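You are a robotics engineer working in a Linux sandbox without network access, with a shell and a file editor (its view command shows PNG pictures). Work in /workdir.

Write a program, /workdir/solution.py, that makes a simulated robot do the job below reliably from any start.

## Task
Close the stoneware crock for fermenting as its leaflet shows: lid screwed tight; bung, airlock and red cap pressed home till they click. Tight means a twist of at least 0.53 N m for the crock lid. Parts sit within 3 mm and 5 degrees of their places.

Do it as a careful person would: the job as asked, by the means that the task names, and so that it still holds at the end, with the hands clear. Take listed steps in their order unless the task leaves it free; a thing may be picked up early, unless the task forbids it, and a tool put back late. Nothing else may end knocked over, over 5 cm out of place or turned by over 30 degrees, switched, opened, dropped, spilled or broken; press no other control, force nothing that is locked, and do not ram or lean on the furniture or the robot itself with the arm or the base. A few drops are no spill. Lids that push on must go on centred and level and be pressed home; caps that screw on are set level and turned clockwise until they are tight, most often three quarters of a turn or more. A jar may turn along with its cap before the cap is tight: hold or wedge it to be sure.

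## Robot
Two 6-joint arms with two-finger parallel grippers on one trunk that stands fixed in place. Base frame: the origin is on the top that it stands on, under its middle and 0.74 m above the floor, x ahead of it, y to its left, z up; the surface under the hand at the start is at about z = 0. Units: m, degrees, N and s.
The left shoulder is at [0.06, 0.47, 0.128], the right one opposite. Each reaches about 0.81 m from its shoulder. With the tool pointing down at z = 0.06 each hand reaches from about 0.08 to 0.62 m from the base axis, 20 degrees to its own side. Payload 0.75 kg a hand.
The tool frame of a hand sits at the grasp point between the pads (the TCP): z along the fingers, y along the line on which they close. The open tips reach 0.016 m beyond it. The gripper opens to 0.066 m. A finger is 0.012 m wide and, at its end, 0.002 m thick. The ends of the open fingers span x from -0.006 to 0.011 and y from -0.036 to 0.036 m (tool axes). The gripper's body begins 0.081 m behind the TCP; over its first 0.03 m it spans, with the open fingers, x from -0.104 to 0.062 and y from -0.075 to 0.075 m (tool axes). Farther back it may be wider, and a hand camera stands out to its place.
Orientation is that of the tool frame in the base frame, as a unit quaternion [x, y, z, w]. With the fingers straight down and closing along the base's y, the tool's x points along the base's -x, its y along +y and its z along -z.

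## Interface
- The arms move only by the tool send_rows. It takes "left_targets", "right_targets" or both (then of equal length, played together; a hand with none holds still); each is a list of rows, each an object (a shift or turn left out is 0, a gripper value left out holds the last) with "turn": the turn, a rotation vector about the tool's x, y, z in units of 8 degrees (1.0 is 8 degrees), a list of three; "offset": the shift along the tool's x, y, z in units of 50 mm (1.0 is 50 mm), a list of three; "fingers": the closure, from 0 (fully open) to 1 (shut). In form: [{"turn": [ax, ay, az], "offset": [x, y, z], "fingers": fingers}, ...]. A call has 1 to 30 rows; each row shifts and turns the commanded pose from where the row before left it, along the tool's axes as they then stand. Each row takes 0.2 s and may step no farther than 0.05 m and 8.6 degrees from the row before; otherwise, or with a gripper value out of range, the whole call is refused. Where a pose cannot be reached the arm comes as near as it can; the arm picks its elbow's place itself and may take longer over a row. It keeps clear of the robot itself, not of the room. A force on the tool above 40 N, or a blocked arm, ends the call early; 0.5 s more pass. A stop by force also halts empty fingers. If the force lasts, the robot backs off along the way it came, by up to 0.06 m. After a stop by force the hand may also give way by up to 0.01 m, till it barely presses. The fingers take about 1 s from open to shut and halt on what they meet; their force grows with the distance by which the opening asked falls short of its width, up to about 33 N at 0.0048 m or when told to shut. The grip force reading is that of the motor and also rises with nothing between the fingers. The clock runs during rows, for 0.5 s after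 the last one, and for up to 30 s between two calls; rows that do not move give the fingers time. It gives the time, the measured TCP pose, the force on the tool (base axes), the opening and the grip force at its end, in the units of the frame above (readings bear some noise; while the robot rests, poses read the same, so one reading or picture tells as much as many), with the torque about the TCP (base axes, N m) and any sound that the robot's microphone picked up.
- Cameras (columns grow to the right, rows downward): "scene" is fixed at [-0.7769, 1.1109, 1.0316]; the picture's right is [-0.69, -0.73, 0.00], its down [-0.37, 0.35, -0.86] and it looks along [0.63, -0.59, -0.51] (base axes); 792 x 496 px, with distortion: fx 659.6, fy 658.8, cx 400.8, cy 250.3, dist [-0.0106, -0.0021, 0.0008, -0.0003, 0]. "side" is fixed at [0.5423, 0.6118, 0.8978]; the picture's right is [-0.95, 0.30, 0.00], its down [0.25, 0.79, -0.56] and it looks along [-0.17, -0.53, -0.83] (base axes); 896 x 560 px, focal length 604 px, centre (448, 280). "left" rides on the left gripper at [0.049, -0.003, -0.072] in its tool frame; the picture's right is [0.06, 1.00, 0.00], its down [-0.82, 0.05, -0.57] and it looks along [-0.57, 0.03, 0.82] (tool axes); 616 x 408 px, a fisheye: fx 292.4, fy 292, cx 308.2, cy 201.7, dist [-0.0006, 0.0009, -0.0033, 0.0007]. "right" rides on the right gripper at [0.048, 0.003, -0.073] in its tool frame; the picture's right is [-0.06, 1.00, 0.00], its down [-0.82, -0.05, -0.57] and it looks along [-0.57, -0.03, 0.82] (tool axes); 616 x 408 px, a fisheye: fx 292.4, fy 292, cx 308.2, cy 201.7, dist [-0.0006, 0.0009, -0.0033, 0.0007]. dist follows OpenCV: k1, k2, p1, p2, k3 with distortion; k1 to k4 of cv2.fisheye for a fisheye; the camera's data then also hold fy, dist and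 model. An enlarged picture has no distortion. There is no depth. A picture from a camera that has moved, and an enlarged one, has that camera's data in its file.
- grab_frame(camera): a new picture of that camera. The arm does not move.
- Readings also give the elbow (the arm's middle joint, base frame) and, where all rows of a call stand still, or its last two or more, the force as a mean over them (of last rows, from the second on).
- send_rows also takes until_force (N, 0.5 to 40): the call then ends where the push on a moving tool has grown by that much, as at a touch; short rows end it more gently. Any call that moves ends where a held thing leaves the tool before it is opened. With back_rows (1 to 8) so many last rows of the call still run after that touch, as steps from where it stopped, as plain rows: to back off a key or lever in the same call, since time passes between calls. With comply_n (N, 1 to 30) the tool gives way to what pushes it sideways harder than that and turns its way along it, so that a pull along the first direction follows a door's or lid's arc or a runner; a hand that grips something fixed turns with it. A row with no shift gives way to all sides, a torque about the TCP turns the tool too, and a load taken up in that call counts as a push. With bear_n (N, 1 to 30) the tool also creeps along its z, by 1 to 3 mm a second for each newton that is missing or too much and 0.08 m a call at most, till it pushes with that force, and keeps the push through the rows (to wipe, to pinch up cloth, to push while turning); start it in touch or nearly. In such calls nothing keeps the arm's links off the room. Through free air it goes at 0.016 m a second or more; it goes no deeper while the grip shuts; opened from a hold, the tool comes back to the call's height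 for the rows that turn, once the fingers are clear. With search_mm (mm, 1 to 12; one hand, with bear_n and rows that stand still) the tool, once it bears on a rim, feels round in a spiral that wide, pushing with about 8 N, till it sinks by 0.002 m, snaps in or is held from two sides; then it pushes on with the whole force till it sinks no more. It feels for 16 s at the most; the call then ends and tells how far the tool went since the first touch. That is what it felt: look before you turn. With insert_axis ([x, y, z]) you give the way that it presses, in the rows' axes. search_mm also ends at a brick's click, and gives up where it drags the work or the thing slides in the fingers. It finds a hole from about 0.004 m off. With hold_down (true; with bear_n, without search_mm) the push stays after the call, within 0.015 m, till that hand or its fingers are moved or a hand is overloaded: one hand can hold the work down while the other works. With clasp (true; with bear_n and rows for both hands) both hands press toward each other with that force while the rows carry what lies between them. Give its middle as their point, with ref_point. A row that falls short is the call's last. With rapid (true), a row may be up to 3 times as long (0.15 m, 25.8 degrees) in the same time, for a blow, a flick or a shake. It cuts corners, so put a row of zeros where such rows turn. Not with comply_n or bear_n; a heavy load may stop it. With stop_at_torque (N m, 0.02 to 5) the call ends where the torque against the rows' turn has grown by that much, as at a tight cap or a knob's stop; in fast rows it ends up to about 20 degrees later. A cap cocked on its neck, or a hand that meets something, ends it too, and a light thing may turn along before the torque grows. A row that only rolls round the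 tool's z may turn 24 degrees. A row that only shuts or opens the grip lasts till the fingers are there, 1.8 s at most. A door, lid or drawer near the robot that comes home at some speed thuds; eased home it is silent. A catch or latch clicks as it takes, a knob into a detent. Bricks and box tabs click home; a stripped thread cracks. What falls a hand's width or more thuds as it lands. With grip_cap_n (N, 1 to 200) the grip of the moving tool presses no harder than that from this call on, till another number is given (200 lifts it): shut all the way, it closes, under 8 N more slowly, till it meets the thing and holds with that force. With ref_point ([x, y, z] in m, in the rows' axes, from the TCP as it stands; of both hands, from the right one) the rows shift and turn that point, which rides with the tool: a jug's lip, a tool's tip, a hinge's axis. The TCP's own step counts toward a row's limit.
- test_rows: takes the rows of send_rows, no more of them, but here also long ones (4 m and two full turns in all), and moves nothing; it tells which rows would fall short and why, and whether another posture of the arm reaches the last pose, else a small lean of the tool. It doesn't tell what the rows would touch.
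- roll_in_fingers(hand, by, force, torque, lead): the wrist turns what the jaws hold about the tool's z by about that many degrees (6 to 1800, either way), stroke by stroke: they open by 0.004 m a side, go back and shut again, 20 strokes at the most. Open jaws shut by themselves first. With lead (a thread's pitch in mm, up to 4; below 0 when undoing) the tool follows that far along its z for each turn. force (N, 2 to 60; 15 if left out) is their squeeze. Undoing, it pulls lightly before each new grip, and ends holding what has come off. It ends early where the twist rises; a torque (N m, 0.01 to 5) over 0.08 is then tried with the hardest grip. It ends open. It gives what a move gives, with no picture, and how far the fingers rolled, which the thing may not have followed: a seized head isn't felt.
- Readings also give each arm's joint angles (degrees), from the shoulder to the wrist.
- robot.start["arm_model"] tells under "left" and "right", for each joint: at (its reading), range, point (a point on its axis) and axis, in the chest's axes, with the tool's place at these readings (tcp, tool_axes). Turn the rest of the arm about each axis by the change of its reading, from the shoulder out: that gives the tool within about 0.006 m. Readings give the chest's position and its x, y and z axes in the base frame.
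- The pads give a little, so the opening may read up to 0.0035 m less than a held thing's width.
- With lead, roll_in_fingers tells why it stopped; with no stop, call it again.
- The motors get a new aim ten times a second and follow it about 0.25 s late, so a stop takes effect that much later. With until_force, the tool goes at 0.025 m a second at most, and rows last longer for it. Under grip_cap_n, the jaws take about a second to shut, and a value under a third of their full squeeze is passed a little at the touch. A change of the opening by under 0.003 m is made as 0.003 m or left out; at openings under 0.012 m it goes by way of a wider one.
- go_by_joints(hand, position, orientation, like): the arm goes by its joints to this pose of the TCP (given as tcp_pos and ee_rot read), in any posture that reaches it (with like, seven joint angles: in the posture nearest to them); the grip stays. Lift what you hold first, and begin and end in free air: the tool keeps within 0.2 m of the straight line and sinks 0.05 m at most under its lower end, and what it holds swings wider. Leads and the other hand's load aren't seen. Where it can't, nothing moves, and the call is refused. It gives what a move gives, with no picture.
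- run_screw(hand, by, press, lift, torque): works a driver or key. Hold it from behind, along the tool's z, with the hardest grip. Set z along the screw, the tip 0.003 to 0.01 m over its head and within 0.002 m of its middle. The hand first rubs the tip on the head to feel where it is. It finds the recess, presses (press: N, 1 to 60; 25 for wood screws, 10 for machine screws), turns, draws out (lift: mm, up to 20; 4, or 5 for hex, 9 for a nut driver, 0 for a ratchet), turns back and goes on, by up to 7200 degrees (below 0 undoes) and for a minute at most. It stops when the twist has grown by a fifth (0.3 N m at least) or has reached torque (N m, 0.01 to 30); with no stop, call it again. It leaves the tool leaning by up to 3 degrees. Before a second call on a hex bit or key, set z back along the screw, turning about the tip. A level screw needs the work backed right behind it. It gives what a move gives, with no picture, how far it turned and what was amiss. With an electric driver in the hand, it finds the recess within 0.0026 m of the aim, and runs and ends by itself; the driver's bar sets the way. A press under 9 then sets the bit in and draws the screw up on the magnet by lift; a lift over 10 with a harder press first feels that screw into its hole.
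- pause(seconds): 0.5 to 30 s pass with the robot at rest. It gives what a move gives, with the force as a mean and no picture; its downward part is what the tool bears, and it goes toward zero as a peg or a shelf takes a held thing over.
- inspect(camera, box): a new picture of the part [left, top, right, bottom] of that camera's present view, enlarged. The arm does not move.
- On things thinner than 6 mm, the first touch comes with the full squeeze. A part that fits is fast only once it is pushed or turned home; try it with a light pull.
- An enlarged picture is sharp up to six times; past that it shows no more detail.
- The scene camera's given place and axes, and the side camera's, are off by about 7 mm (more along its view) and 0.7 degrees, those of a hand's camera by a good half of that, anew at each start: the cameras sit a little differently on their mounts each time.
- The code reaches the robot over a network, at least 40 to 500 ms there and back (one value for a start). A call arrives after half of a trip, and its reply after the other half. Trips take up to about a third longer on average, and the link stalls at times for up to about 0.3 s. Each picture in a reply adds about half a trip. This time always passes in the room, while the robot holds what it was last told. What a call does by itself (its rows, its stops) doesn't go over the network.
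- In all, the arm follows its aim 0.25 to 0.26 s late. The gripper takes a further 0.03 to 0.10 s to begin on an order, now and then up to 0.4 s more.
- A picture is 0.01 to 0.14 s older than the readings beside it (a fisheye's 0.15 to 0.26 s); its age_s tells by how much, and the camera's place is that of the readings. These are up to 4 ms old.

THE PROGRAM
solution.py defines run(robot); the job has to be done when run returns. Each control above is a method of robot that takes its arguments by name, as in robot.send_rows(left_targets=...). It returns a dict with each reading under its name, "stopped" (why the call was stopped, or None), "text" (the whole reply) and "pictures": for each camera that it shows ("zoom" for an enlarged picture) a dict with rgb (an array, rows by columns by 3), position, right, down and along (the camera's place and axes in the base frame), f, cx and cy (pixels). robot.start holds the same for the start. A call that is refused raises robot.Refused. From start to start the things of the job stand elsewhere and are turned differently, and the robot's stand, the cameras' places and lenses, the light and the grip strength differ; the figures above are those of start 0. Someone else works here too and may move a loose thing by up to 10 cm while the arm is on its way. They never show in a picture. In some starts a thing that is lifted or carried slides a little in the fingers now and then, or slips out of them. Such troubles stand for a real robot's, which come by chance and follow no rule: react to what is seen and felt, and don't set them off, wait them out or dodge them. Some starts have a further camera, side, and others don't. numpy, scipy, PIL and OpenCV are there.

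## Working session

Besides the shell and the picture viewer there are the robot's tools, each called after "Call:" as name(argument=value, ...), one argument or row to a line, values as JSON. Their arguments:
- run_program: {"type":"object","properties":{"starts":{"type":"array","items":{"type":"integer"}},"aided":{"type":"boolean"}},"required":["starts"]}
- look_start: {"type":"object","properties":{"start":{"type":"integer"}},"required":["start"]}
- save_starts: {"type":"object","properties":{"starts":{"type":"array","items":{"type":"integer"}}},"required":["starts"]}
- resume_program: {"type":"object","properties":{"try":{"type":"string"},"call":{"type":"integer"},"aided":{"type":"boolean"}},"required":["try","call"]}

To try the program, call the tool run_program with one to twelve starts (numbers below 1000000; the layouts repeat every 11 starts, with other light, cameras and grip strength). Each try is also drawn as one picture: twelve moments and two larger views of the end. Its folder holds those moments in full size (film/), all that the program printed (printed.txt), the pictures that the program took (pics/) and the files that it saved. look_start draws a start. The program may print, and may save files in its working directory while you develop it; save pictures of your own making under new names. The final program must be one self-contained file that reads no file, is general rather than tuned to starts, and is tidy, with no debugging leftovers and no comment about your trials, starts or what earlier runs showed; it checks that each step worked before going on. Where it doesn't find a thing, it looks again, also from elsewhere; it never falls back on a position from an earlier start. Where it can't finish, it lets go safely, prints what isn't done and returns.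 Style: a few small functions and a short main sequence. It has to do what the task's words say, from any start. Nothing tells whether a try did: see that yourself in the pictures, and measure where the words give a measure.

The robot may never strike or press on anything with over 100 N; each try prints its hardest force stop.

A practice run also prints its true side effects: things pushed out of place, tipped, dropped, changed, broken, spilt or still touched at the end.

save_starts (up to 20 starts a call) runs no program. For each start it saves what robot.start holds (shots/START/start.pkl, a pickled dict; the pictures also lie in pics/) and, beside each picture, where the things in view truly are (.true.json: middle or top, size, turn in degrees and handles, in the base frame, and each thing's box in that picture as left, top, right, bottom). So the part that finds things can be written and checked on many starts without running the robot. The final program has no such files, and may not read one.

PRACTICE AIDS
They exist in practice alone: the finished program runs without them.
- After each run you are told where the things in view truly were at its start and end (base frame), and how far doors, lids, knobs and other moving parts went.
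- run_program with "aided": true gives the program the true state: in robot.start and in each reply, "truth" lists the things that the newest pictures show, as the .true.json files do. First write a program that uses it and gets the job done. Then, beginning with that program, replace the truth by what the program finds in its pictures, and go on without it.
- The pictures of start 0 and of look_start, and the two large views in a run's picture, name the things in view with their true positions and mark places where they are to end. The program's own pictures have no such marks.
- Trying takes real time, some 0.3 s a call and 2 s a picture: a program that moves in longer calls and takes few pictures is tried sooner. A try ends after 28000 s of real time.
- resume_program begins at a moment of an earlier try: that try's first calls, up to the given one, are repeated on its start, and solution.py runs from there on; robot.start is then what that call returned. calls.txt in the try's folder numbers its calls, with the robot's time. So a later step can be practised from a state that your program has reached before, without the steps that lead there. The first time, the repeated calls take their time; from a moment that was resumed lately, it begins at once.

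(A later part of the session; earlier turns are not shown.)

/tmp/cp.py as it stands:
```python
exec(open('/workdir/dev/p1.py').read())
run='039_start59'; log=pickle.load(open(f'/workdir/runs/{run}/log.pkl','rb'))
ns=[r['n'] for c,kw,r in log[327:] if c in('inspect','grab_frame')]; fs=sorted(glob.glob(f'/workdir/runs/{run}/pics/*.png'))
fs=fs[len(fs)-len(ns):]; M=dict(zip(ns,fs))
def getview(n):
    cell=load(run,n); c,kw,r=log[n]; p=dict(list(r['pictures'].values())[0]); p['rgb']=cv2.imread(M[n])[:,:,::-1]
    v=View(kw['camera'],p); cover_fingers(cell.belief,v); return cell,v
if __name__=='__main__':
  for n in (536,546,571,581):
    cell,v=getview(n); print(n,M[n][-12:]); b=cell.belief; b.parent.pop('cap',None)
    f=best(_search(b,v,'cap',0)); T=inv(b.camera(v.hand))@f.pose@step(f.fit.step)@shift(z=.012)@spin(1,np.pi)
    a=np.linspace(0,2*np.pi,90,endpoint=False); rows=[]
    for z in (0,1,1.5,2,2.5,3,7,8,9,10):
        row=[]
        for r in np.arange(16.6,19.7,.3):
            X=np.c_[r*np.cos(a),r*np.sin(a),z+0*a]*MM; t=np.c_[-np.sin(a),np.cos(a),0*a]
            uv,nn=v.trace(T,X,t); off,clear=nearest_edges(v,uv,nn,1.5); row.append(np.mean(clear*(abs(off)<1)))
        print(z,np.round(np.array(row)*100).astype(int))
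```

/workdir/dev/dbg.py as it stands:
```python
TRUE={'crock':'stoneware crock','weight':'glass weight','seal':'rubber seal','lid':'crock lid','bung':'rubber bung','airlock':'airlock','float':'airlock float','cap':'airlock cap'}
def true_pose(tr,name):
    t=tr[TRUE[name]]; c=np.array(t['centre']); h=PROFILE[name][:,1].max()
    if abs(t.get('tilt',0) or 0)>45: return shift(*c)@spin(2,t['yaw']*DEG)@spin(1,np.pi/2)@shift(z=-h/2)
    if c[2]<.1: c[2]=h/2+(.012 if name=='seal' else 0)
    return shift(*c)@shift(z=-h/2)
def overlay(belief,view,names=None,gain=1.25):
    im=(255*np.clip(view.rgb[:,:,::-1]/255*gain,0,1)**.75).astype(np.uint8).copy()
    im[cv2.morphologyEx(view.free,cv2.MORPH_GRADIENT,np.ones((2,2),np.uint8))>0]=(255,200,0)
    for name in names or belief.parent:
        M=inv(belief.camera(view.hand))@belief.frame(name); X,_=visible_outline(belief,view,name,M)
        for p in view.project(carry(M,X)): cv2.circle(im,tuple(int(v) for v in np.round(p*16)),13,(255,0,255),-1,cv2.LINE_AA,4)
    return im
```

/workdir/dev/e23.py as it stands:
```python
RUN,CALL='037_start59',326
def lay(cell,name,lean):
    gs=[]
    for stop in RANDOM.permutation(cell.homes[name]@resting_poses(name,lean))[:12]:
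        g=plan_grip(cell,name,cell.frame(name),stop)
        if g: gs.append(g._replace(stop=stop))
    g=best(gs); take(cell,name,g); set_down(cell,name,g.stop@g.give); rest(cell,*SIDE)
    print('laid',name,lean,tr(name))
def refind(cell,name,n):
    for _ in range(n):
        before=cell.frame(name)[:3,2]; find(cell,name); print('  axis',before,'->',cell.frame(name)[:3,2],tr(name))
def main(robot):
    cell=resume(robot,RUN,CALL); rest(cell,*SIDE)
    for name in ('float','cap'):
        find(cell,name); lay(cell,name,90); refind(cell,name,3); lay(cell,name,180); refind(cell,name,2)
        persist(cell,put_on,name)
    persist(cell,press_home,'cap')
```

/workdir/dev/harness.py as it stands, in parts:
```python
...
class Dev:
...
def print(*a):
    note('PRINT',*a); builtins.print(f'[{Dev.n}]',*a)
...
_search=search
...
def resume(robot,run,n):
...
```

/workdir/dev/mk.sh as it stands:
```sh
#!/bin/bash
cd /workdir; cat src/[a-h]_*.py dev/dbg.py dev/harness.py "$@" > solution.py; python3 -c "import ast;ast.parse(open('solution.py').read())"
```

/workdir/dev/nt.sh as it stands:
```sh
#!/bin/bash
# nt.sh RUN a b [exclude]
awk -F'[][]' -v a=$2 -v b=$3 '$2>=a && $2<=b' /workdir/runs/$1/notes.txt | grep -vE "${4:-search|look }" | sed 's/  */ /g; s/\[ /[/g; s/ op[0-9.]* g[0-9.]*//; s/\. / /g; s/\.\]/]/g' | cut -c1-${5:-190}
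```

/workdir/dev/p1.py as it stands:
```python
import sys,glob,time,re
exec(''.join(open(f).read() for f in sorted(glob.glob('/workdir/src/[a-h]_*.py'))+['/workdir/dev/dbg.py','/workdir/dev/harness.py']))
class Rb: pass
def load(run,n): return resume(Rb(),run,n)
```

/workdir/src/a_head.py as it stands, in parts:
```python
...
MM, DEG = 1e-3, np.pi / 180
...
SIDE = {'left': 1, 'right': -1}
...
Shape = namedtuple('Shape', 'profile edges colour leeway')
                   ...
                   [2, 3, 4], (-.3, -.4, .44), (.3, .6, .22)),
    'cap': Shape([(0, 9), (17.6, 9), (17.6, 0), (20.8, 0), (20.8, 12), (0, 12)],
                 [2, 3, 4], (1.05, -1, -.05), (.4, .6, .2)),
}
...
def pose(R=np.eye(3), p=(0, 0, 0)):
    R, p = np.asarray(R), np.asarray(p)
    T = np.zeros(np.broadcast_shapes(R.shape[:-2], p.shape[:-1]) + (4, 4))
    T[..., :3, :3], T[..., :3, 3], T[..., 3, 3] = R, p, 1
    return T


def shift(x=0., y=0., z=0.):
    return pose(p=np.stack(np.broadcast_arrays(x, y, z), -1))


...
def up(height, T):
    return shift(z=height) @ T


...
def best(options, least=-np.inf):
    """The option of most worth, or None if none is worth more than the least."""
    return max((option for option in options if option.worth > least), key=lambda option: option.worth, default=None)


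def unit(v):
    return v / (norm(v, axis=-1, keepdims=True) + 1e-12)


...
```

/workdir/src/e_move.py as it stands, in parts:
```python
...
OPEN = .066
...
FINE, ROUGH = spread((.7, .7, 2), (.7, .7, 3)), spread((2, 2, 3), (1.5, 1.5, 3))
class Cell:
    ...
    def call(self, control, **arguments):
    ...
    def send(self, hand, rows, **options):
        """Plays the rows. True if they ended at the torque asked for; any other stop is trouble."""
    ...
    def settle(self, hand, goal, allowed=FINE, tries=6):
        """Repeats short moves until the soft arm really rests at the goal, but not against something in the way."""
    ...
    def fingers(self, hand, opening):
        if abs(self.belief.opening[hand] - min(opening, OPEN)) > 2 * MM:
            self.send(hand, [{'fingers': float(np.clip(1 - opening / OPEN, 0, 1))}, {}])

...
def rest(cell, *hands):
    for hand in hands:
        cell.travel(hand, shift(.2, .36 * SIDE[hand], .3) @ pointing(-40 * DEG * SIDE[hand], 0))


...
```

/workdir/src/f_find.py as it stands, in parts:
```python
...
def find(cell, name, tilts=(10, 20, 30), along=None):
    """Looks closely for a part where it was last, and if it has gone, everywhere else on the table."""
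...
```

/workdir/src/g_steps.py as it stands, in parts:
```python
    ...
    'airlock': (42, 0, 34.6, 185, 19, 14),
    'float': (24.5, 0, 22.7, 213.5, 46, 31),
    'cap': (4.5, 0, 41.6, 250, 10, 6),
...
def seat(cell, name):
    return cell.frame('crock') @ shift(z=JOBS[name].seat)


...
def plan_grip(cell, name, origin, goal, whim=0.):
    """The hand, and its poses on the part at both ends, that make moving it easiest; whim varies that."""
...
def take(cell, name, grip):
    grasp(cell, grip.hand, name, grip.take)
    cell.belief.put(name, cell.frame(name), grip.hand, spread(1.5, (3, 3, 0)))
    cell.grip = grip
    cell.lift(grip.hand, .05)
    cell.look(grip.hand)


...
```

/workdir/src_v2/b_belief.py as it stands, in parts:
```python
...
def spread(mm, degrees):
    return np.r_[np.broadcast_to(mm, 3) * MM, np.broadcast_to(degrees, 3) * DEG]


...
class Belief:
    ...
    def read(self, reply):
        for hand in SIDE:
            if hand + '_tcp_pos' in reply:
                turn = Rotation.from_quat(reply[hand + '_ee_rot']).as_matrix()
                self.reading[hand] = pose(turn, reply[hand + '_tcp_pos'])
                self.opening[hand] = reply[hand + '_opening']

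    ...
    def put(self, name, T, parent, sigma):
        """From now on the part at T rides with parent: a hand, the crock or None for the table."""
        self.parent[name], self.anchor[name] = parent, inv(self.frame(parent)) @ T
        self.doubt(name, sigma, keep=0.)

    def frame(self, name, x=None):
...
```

```bash
cd /workdir; python3 - <<'E'
def sub(f,a,b):
    s=open(f).read(); assert s.count(a)==1,(f,a,s.count(a)); open(f,'w').write(s.replace(a,b))
sub('src/a_head.py',"""Shape([(0, 9), (17.6, 9), (17.6, 0), (20.8, 0), (20.8, 12), (0, 12)],
                 [2, 3, 4], (1.05""","""Shape([(0, 9), (17.8, 9), (17.8, 1.2), (19, 0), (20.8, 0), (20.8, 12), (0, 12)],
                 [2, 3, 4, 5], (1.05""")
E
awk 'length>120{print FILENAME": "FNR}' src/*.py
cat > /tmp/cp2.py <<'E'
__name__='x'; exec(open('/tmp/cp.py').read())
for n in (509,510,535,536,540,541,546,570,571,576,581,608,609,613,614):
    cell,v=getview(n); b=cell.belief; b.parent.pop('cap',None); o=[]
    for lean in (0,90,180):
        f=best([f._replace(worth=f.worth*f.fit.count*(f.fit.share-.5)) for f in _search(b,v,'cap',lean) if f.worth>.28]); o.append(f and f'{f.worth:5.1f} ({f.fit.share:.2f})')
    print(n,Dev.truth['airlock cap']['tilt'],o)
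E
python3 /tmp/cp2.py; dev/nt.sh 037_start60 380 392 xxx 120
```

```text
[509] 509 0 [' 21.3 (0.87)', ' -3.3 (0.36)', ' -4.7 (0.42)']
[510] 510 0 [' 78.6 (0.92)', '-12.8 (0.33)', '  6.5 (0.53)']
[535] 535 180 [' 24.7 (0.89)', ' -7.1 (0.37)', '  8.0 (0.59)']
[536] 536 180 [' 73.9 (0.92)', None, '153.7 (0.92)']
[540] 540 180 [' 26.2 (0.88)', None, '  5.7 (0.57)']
[541] 541 180 [' 74.0 (0.91)', None, '153.3 (0.92)']
[546] 546 180 [' 67.0 (0.91)', None, '146.3 (0.92)']
[570] 570 180 [' 24.6 (0.96)', None, ' 13.2 (0.69)']
[571] 571 180 [' 33.8 (0.77)', None, ' 77.4 (0.80)']
[576] 576 180 [' 73.6 (0.93)', None, '160.1 (0.94)']
[581] 581 180 [' 78.2 (0.93)', None, '170.7 (0.93)']
[608] 608 90 [None, ' 24.8 (0.91)', None]
[609] 609 90 [None, ' 48.0 (0.81)', None]
[613] 613 90 ['  7.2 (0.66)', ' 30.0 (0.93)', ' -5.0 (0.41)']
[614] 614 90 [' -7.3 (0.42)', ' 41.2 (0.73)', None]
[380] push 4 off[1.3 0.1 -1.9 -0.6 -0.3 0.1] F[-3.1 -2.1 11.8] M[-22 6 -17] c[413,10,81]t0 b[0,0,191]t0 a[0,1,223]t1
[381] push 4 off[1.2 0.2 -0.1 -0.1 -0.1 0 ] F[1.4 -0.5 16.5] M[-3 -3 3] c[413,10,81]t0 b[0,0,191]t0 a[0,0,223]t1
[382] heard: snap
[382] push 4 off[1.2 -0.2 -0.6 0.3 -0 -0.2] F[1.3 3.3 23.8] M[12 2 2] c[413,10,81]t0 b[0,0,191]t0 a[0,0,222]t0
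[383] relax [0.2 2 1.3 1.5 1.1 0 ] F[-2.1 0.5 12 ] M[-25 28 -19] c[413,10,81]t0 b[0,0,191]t0 a[0,0,222]t0
[385] let_go airlock[0 0 222] t0 y-151 crock[413 10 81] t0 y-107 F[-1.9 -3.3 -4.1] M[14 -14 11]
[387] look left zoom lid:0.86 bung:0.69 airlock:0.68
[388] look right zoom lid:0.54 bung:0.69 airlock:0.52
```

```bash
cd /workdir; sed -i "s/RUN,CALL=.*/RUN,CALL='037_start60',388/; s/refind(cell,name,3)/refind(cell,name,2)/; s/lay(cell,name,180); refind(cell,name,2)/lay(cell,name,180); refind(cell,name,1)/" dev/e23.py; dev/mk.sh dev/e23.py
```

```text
(no output)
```

Call:
resume_program(
  try="037_start60",
  call=388,
  aided=true,
)

```text
start 60: the program crashed; ended at 1152 s after 207 calls; force stops 0; side effects: none; picture: runs/040_start60/film.png
truly, at the start (base frame, m): stoneware crock middle [0.414, 0.009, 0.081], turned -106.0 degrees; glass weight middle [0.245, 0.245, 0.017], turned -83.0 degrees; rubber seal middle [0.43, 0.213, 0.015], turned -82.0 degrees; airlock float middle [0.251, 0.126, 0.015], turned 88.0 degrees; crock lid middle [0.443, -0.179, 0.022], turned 78.0 degrees; rubber bung middle [0.219, -0.034, 0.013], turned 118.0 degrees; airlock middle [0.23, -0.389, 0.017], turned -36.0 degrees; airlock cap middle [0.55, -0.31, 0.006], turned 176.0 degrees; airlock holder middle [0.3, -0.23, 0.013], turned -90.0 degrees; seal rest middle [0.43, 0.213, 0.006], turned -82.0 degrees
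truly, at the end (base frame, m): stoneware crock middle [0.413, 0.01, 0.081], turned -107.0 degrees; glass weight middle [0.414, 0.01, 0.139], turned -33.0 degrees; rubber seal middle [0.414, 0.01, 0.161], turned -59.0 degrees; airlock float middle [0.414, 0.009, 0.228], turned 62.0 degrees; crock lid middle [0.413, 0.01, 0.17], turned 133.0 degrees; rubber bung middle [0.413, 0.01, 0.191], turned 104.0 degrees; airlock middle [0.413, 0.01, 0.222], turned -151.0 degrees; airlock cap middle [0.554, -0.319, 0.021], turned 44.0 degrees; airlock holder middle [0.3, -0.23, 0.013], turned -90.0 degrees; seal rest middle [0.429, 0.214, 0.006], turned -82.0 degrees; lemon quarter middle [0.221, -0.675, 0.019], turned -38.0 degrees; lemon quarter middle [0.124, -0.67, 0.019], turned -55.0 degrees
truly, parts that move: light switch rocker turns from -7 (shut) to 7 (open) degrees: 7 at the start, 7 to 7 on the way, 7 at the end
[415] laid float 90 float[-157.  118.   11.] t89 y133
[426]   axis [ 0.7  0.7 -0. ] -> [ 0.7  0.7 -0. ] float[-157.  118.   11.] t89 y133
[436]   axis [ 0.7  0.7 -0. ] -> [ 0.7  0.7 -0. ] float[-157.  118.   11.] t89 y133
[457] laid float 180 float[-159.  118.   15.] t180 y179
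[463]   axis [ 0.  0. -1.] -> [ 0. -0. -1.] float[-159.  118.   15.] t180 y179
[489] Trouble: the float lay awkwardly and has to be taken anew.
[574] laid cap 90 cap[ 141. -329.   21.] t90 y44
[585]   axis [-0.7  0.7 -0. ] -> [-0.7  0.7 -0. ] cap[ 141. -329.   21.] t90 y44
[595]   axis [-0.7  0.7 -0. ] -> [-0.7  0.7 -0. ] cap[ 141. -329.   21.] t90 y44
Traceback (most recent call last):
  File "solution.py", line 1412, in run
    try: main(robot)
         ~~~~^^^^^^^
  File "solution.py", line 1428, in main
    find(cell,name); lay(cell,name,90); refind(cell,name,2); lay(cell,name,180); refind(cell,name,1)
                                                             ~~~^^^^^^^^^^^^^^^
  File "solution.py", line 1420, in lay
    g=best(gs); take(cell,name,g); set_down(cell,name,g.stop@g.give); rest(cell,*SIDE)
                ~~~~^^^^^^^^^^^^^
  File "solution.py", line 1364, in g
    r=f(*a,**k); note(fn,say(r,*a,**k)); return r
  File "solution.py", line 1368, in take
    note('plan_grip',f"===== {n} {r.hand} tilt {np.degrees(np.arctan2(-r.take[2,0],-r.take[2,2])):.0f} worth {r.worth:.2f}",'' if r.stop is None else f'STOP {r.stop[:3,3]*1000} axis {r.stop[:3,2]}'); return _take(c,n,r)
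                                  ^^^^^^
AttributeError: 'NoneType' object has no attribute 'hand'
```

```bash
cd /workdir; cat > dev/e24.py <<'E'
RUN,CALL='037_start60',388
def f_(o): return {'fingers':float(1-o*MM/OPEN)}
def release(cell,h,m):
    if m=='A': cell.send(h,[f_(42.7),{}])
    if m=='B': cell.send(h,[f_(25),{},{}])
    if m=='C': cell.send(h,[f_(21),{},{}]); o=cell.belief.opening[h]; g=cell.felt[h+'_grasp_force']; cell.send(h,[f_(24.2),{},{}]); return f'mid {o*1e3:.1f} {g}'
    if m=='D': cell.send(h,[f_(o) for o in np.linspace(16,28,20)]+[{}])
def main(robot):
    cell=resume(robot,RUN,CALL); rest(cell,*SIDE); name='float'; find(cell,name)
    grip=plan_grip(cell,name,cell.frame(name),seat(cell,name)); h=grip.hand
    for rep in range(5):
        for m in 'ABCD':
            take(cell,name,grip); T=cell.frame(name); goal=shift(*T[:2,3],.031)
            R=cell.frame(h)[:3,:3]; y=unit(R[:2,1]); B=np.array([[y[1],-y[0]],y])
            cell.settle(h,up(.031-T[2,3],cell.frame(h)),FINE,3); cell.call('pause',seconds=.5)
            a=np.array(Dev.truth[TRUE[name]]['centre']); t0=Dev.truth[TRUE[name]]['tilt']; p0=cell.belief.reading[h][:3,3]
            s=release(cell,h,m); o=cell.belief.opening[h]; cell.call('pause',seconds=.5); b=np.array(Dev.truth[TRUE[name]]['centre'])
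            print(m,'drift',B@(b-a)[:2]*1e3,'z',round(b[2]*1e3),'t',t0,Dev.truth[TRUE[name]]['tilt'],f'op {o*1e3:.1f}','arm',B@(cell.belief.reading[h][:3,3]-p0)[:2]*1e3,s or '')
            cell.fingers(h,.0427); cell.belief.put(name,pose(grip.origin[:3,:3],np.r_[cell.frame(name)[:2,3],grip.origin[2,3]]),None,spread((3,3,.5),.3))
E
dev/mk.sh dev/e24.py
```

```text
(no output)
```

Call:
resume_program(
  try="037_start60",
  call=388,
  aided=true,
)

```text
start 60: the program crashed; ended at 780 s after 80 calls; force stops 0; side effects: none; picture: runs/041_start60/film.png
truly, at the start (base frame, m): stoneware crock middle [0.414, 0.009, 0.081], turned -106.0 degrees; glass weight middle [0.245, 0.245, 0.017], turned -83.0 degrees; rubber seal middle [0.43, 0.213, 0.015], turned -82.0 degrees; airlock float middle [0.251, 0.126, 0.015], turned 88.0 degrees; crock lid middle [0.443, -0.179, 0.022], turned 78.0 degrees; rubber bung middle [0.219, -0.034, 0.013], turned 118.0 degrees; airlock middle [0.23, -0.389, 0.017], turned -36.0 degrees; airlock cap middle [0.55, -0.31, 0.006], turned 176.0 degrees; airlock holder middle [0.3, -0.23, 0.013], turned -90.0 degrees; seal rest middle [0.43, 0.213, 0.006], turned -82.0 degrees
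truly, at the end (base frame, m): stoneware crock middle [0.413, 0.01, 0.081], turned -107.0 degrees; airlock float middle [0.247, 0.109, 0.012], turned 157.0 degrees; crock lid middle [0.413, 0.01, 0.17], turned 133.0 degrees; rubber bung middle [0.413, 0.01, 0.191], turned 104.0 degrees; airlock middle [0.413, 0.01, 0.222], turned -151.0 degrees; airlock cap middle [0.55, -0.31, 0.006], turned 176.0 degrees; seal rest middle [0.429, 0.214, 0.006], turned -82.0 degrees; airlock holder middle [0.3, -0.23, 0.013], turned -90.0 degrees; fermenting crock leaflet middle [0.634, 0.279, 0.133], turned -89.0 degrees
truly, parts that move: light switch rocker turns from -7 (shut) to 7 (open) degrees: 7 at the start, 7 to 7 on the way, 7 at the end
[417] A drift [-1.8 -3.7] z 15 t 1 0 op 42.9 arm [-0.9 -0.6] 
[438] B drift [1.1 3. ] z 15 t 1 0 op 24.9 arm [0.5 0.1] 
[459] C drift [-18.4  -9.2] z 12 t 1 90 op 24.4 arm [-0.8 -0.9] mid 22.5 6.6
Traceback (most recent call last):
  File "solution.py", line 1412, in run
    try: main(robot)
         ~~~~^^^^^^^
  File "solution.py", line 1426, in main
    take(cell,name,grip); T=cell.frame(name); goal=shift(*T[:2,3],.031)
    ~~~~^^^^^^^^^^^^^^^^
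  File "solution.py", line 1364, in g
    r=f(*a,**k); note(fn,say(r,*a,**k)); return r
  File "solution.py", line 1368, in take
    note('plan_grip',f"===== {n} {r.hand} tilt {np.degrees(np.arctan2(-r.take[2,0],-r.take[2,2])):.0f} worth {r.worth:.2f}",'' if r.stop is None else f'STOP {r.stop[:3,3]*1000} axis {r.stop[:3,2]}'); return _take(c,n,r)
                                                                                                                                                                                                               ~~~~~^^^^^^^
  File "solution.py", line 961, in take
    grasp(cell, grip.hand, name, grip.take)
    ~~~~~^^^^^^^^^^^^^^^^^^^^^^^^^^^^^^^^^^
  File "solution.py", line 1364, in g
    r=f(*a,**k); note(fn,say(r,*a,**k)); return r
  File "solution.py", line 949, in grasp
    raise Trouble(f'the {name} is not where it was')
<run_path>.Trouble: the float is not where it was
```

```bash
cd /workdir; cat > /tmp/fo.py <<'E'
import pickle,glob,numpy as np,os,collections
C=collections.Counter()
for d in sorted(glob.glob('runs/0*')):
    try: log=pickle.load(open(d+'/log.pkl','rb'))
    except Exception: continue
    T={}
    for e in log:
        if len(e)==3: T.update({x['name']:x for x in e[2].get('truth',[])})
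    if 'airlock float' in T and abs(T['airlock float']['centre'][2]-.228)<.003:
        o=np.round((np.array(T['airlock float']['centre'])-T['airlock']['centre'])[:2]*1000); C[round(np.hypot(*o),1)]+=1
        if np.hypot(*o)>2.5: print(d,o,T['airlock float']['tilt'])
print(sorted(C.items()))
E
python3 /tmp/fo.py; python3 /tmp/f.py 025 028 029 034 | cut -c1-140; ls pics | head -50
```

```text
runs/021_start9 [-3. -1.] 0
runs/025_start11 [1. 3.] 0
runs/029_start33 [2. 2.] 0
runs/034_start44 [-2.  2.] 0
runs/034_start46 [ 2. -2.] 0
runs/037_start59 [3. 1.] 0
runs/037_start62 [ 2. -2.] 0
[(np.float64(0.0), 7), (np.float64(1.0), 18), (np.float64(1.4), 16), (np.float64(2.0), 5), (np.float64(2.2), 8), (np.float64(2.8), 4), (np.float64(3.2), 3)]
025_start11 r  30 bel [ 2.0 -0.3] btilt [ 2.7 -0.6] 2 true0 [ 1.6  1.2] z35 end [ 2.2  0.4] seen [ 2.4 -0.4] arm [-0.0  0.5]
025_start12 l  15 bel [ 0.8 -0.7] btilt [ 0.5 -0.5] 1 true0 [ 0.9 -0.5] z34 end [ 1.4  0.4] seen [-0.4  1.7] arm [-0.1 -0.5]
025_start13 l  15 bel [ 0.3  0.1] btilt [ 0.7  0.3] 1 true0 [ 0.3 -1.4] z36 end [ 0.3 -1.4] seen [ 0.8 -0.5] arm [-0.2  0.0]
025_start14 l  20 bel [ 0.2  1.8] btilt [ 0.5 -0.3] 0 true0 [ 0.0  0.0] z32 end [ 0.0  0.0] seen [-1.4  2.9] arm [-0.5 -0.9]
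025_start16 r  40 bel [ 0.3  0.8] btilt [ 0.7 -0.1] 1 true0 [-0.7  0.8] z35 end [-0.7  0.8] seen [-0.3  0.3] arm [-0.3  0.2]
025_start17 r  30 bel [-0.8 -0.3] btilt [ 0.6 -0.2] 1 true0 [-0.8  0.6] z35 end [-0.8  0.6] seen [-0.2 -2.4] arm [ 0.3 -0.3]
028_start18 r  40 bel [ 0.5  0.1] btilt [ 2.3 -0.4] 3 true0 [-0.9 -0.5] z35 end [ 0.0  0.0] seen [ 0.5 -0.7] arm [ 0.3  0.5]
028_start19 l  15 bel [-0.4 -0.2] btilt [-0.5  0.2] 0 true0 [-0.5 -0.8] z33 end [ 0.3 -1.4] seen [ 0.5 -0.9] arm [ 0.4 -0.7]
028_start20 l  15 bel [ 0.3  0.1] btilt [ 0.9 -0.0] 1 true0 [-0.6  1.3] z33 end [-0.9  0.4] seen [ 0.5 -0.1] arm [-0.1  0.6]
028_start21 l  15 bel [-1.0  0.0] btilt [ 0.4  0.4] 1 true0 [-1.0  0.2] z33 end [-0.7  1.2] seen [-2.6  3.1] arm [-0.1  0.1]
028_start26 l  30 bel [ 0.4  0.6] btilt [ 0.8 -0.1] 1 true0 [ 0.4  0.9] z33 end [ 0.0  0.0] seen [ 0.1  0.3] arm [-0.2 -0.0]
028_start27 r  40 bel [ 1.2 -0.7] btilt [ 2.0  0.2] 2 true0 [ 2.1 -0.8] z33 end [ 2.1 -0.8] seen [ 2.1 -1.1] arm [ 0.0 -0.5]
029_start28 r  30 bel [ 0.1  0.6] btilt [-0.4  0.2] 1 true0 [-0.9  2.0] z35 end [-1.5  1.3] seen [-0.1 -1.4] arm [-0.1 -0.9]
029_start29 l  30 bel [ 1.4  1.1] btilt [ 2.1  0.5] 1 true0 [ 1.3  0.4] z34 end [ 1.8 -0.9] seen [ 0.9 -0.9] arm [-1.3 -0.4]
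029_start30 l  15 bel [-1.1 -0.8] btilt [ 0.3  0.3] 1 true0 [ 0.3 -1.4] z33 end [ 0.3 -1.4] seen [-1.5 -1.3] arm [-0.1  0.1]
029_start31 l  15 bel [-0.5 -0.5] btilt [ 0.4 -0.5] 1 true0 [ 0.0  0.0] z35 end [ 0.0  0.0] seen [-0.4 -0.6] arm [-0.5  0.0]
029_start32 l  15 bel [ 0.3  1.5] btilt [-0.0 -0.5] 1 true0 [ 0.5  1.9] z35 end [-0.7  1.2] seen [-2.0  4.2] arm [-0.3  0.2]
029_start33 r  35 bel [ 2.3 -0.8] btilt [ 2.5 -0.4] 2 true0 [ 2.0 -1.0] z36 end [ 2.8 -0.4] seen [ 2.8 -1.1] arm [ 0.1  0.7]
029_start34 l  15 bel [ 0.2 -0.3] btilt [-0.1 -0.7] 1 true0 [-0.5 -0.9] z33 end [-0.5 -0.9] seen [ 0.0 -1.3] arm [-0.2 -0.3]
029_start35 l  15 bel [-0.1  0.5] btilt [ 0.2  0.5] 1 true0 [ 0.5  0.9] z32 end [ 1.0  1.7] seen [ 0.7  1.2] arm [-0.1  0.2]
029_start36 l  20 bel [-1.4  1.9] btilt [ 0.1  0.5] 1 true0 [ 0.0  0.0] z31 end [-0.6  1.3] seen [-1.0  2.7] arm [-1.2 -0.1]
029_start37 l  30 bel [-0.1 -0.8] btilt [ 0.8  0.1] 1 true0 [ 0.6 -1.3] z32 end [ 1.5 -1.7] seen [ 2.0 -1.1] arm [ 0.9  0.1]
029_start38 r  40 bel [-0.3  1.0] btilt [ 0.9  0.1] 1 true0 [ 0.0  0.0] z30 end [-0.8 -0.7] seen [-0.7 -0.2] arm [-0.2  0.4]
029_start39 r  30 bel [-0.3 -0.4] btilt [ 0.6 -0.4] 1 true0 [-0.1  1.4] z33 end [-0.1  1.4] seen [ 0.0 -3.0] arm [-0.4 -0.3]
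034_start40 r  40 bel [-0.2  0.1] btilt [ 2.4 -0.6] 2 true0 [ 0.0  0.0] z40 end [ 0.9  0.4] seen [ 0.3 -0.3] arm [ 0.2  0.1]
034_start41 l  15 bel [-0.9 -0.0] btilt [ 0.4  0.6] 1 true0 [ 0.0  0.0] z39 end [ 1.4  0.3] seen [ 0.6  0.1] arm [ 1.7 -0.5]
034_start42 l  15 bel [-0.8 -0.7] btilt [ 0.0  0.4] 1 true0 [ 0.0  0.0] z38 end [-0.9  0.3] seen [-1.6 -0.5] arm [-0.4  0.0]
034_start43 l  15 bel [ 1.1  0.5] btilt [ 2.6  0.1] 3 true0 [ 1.0 -0.2] z39 end [ 2.2  0.5] seen [ 3.0  0.3] arm [ 0.5  0.4]
034_start44 r  35 bel [ 1.6  0.5] btilt [-0.1 -0.7] 1 true0 [ 0.8  0.6] z40 end [ 0.4  2.8] seen [ 0.8  2.1] arm [-0.5  1.4]
034_start45 l  15 bel [ 0.1  0.3] btilt [ 0.9 -0.2] 1 true0 [ 0.0  0.0] z39 end [ 0.9 -0.5] seen [ 0.4 -0.3] arm [ 0.3  0.2]
034_start46 l  15 bel [ 0.8  0.2] btilt [ 2.2  0.0] 3 true0 [ 0.5  0.8] z38 end [ 2.8  0.6] seen [ 3.9 -0.1] arm [-0.1 -0.0]
034_start47 l  20 bel [ 0.6  3.1] btilt [ 1.2  1.3] 2 true0 [ 0.9 -0.3] z39 end [ 2.2  0.3] seen [ 1.9  2.8] arm [ 0.0  0.0]
034_start48 l  30 bel [ 0.5  2.0] btilt [ 0.1  0.5] 1 true0 [-0.6  1.3] z38 end [-0.3  2.2] seen [-0.5  3.1] arm [-0.1  0.1]
034_start49 r  40 bel [ 0.5  1.0] btilt [-0.3  0.2] 1 true0 [ 0.0  0.0] z38 end [ 0.1  1.4] seen [-0.1  1.9] arm [-0.1  0.0]
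034_start50 r  30 bel [-0.4 -0.4] btilt [ 0.4 -1.3] 0 true0 [ 0.0  0.0] z37 end [-0.7  0.7] seen [-1.0 -2.4] arm [-1.3  0.3]
034_start51 r  40 bel [ 0.8 -0.1] btilt [ 0.4 -0.4] 1 true0 [ 0.0  0.0] z38 end [ 0.0  0.0] seen [ 0.1 -0.2] arm [-0.4 -0.8]
leaf.png
m.png
m2.png
sides.png
```

```bash
cd /workdir; sed -i "s/'float': (24.5, 0, 22.7, 213.5, 46, 31)/'float': (24.5, 0, 22.7, 213.5, 46, 28)/" src/g_steps.py; grep -n "'float': (24" src/g_steps.py; dev/mk.sh
```

```text
14:    'float': (24.5, 0, 22.7, 213.5, 46, 28),
```

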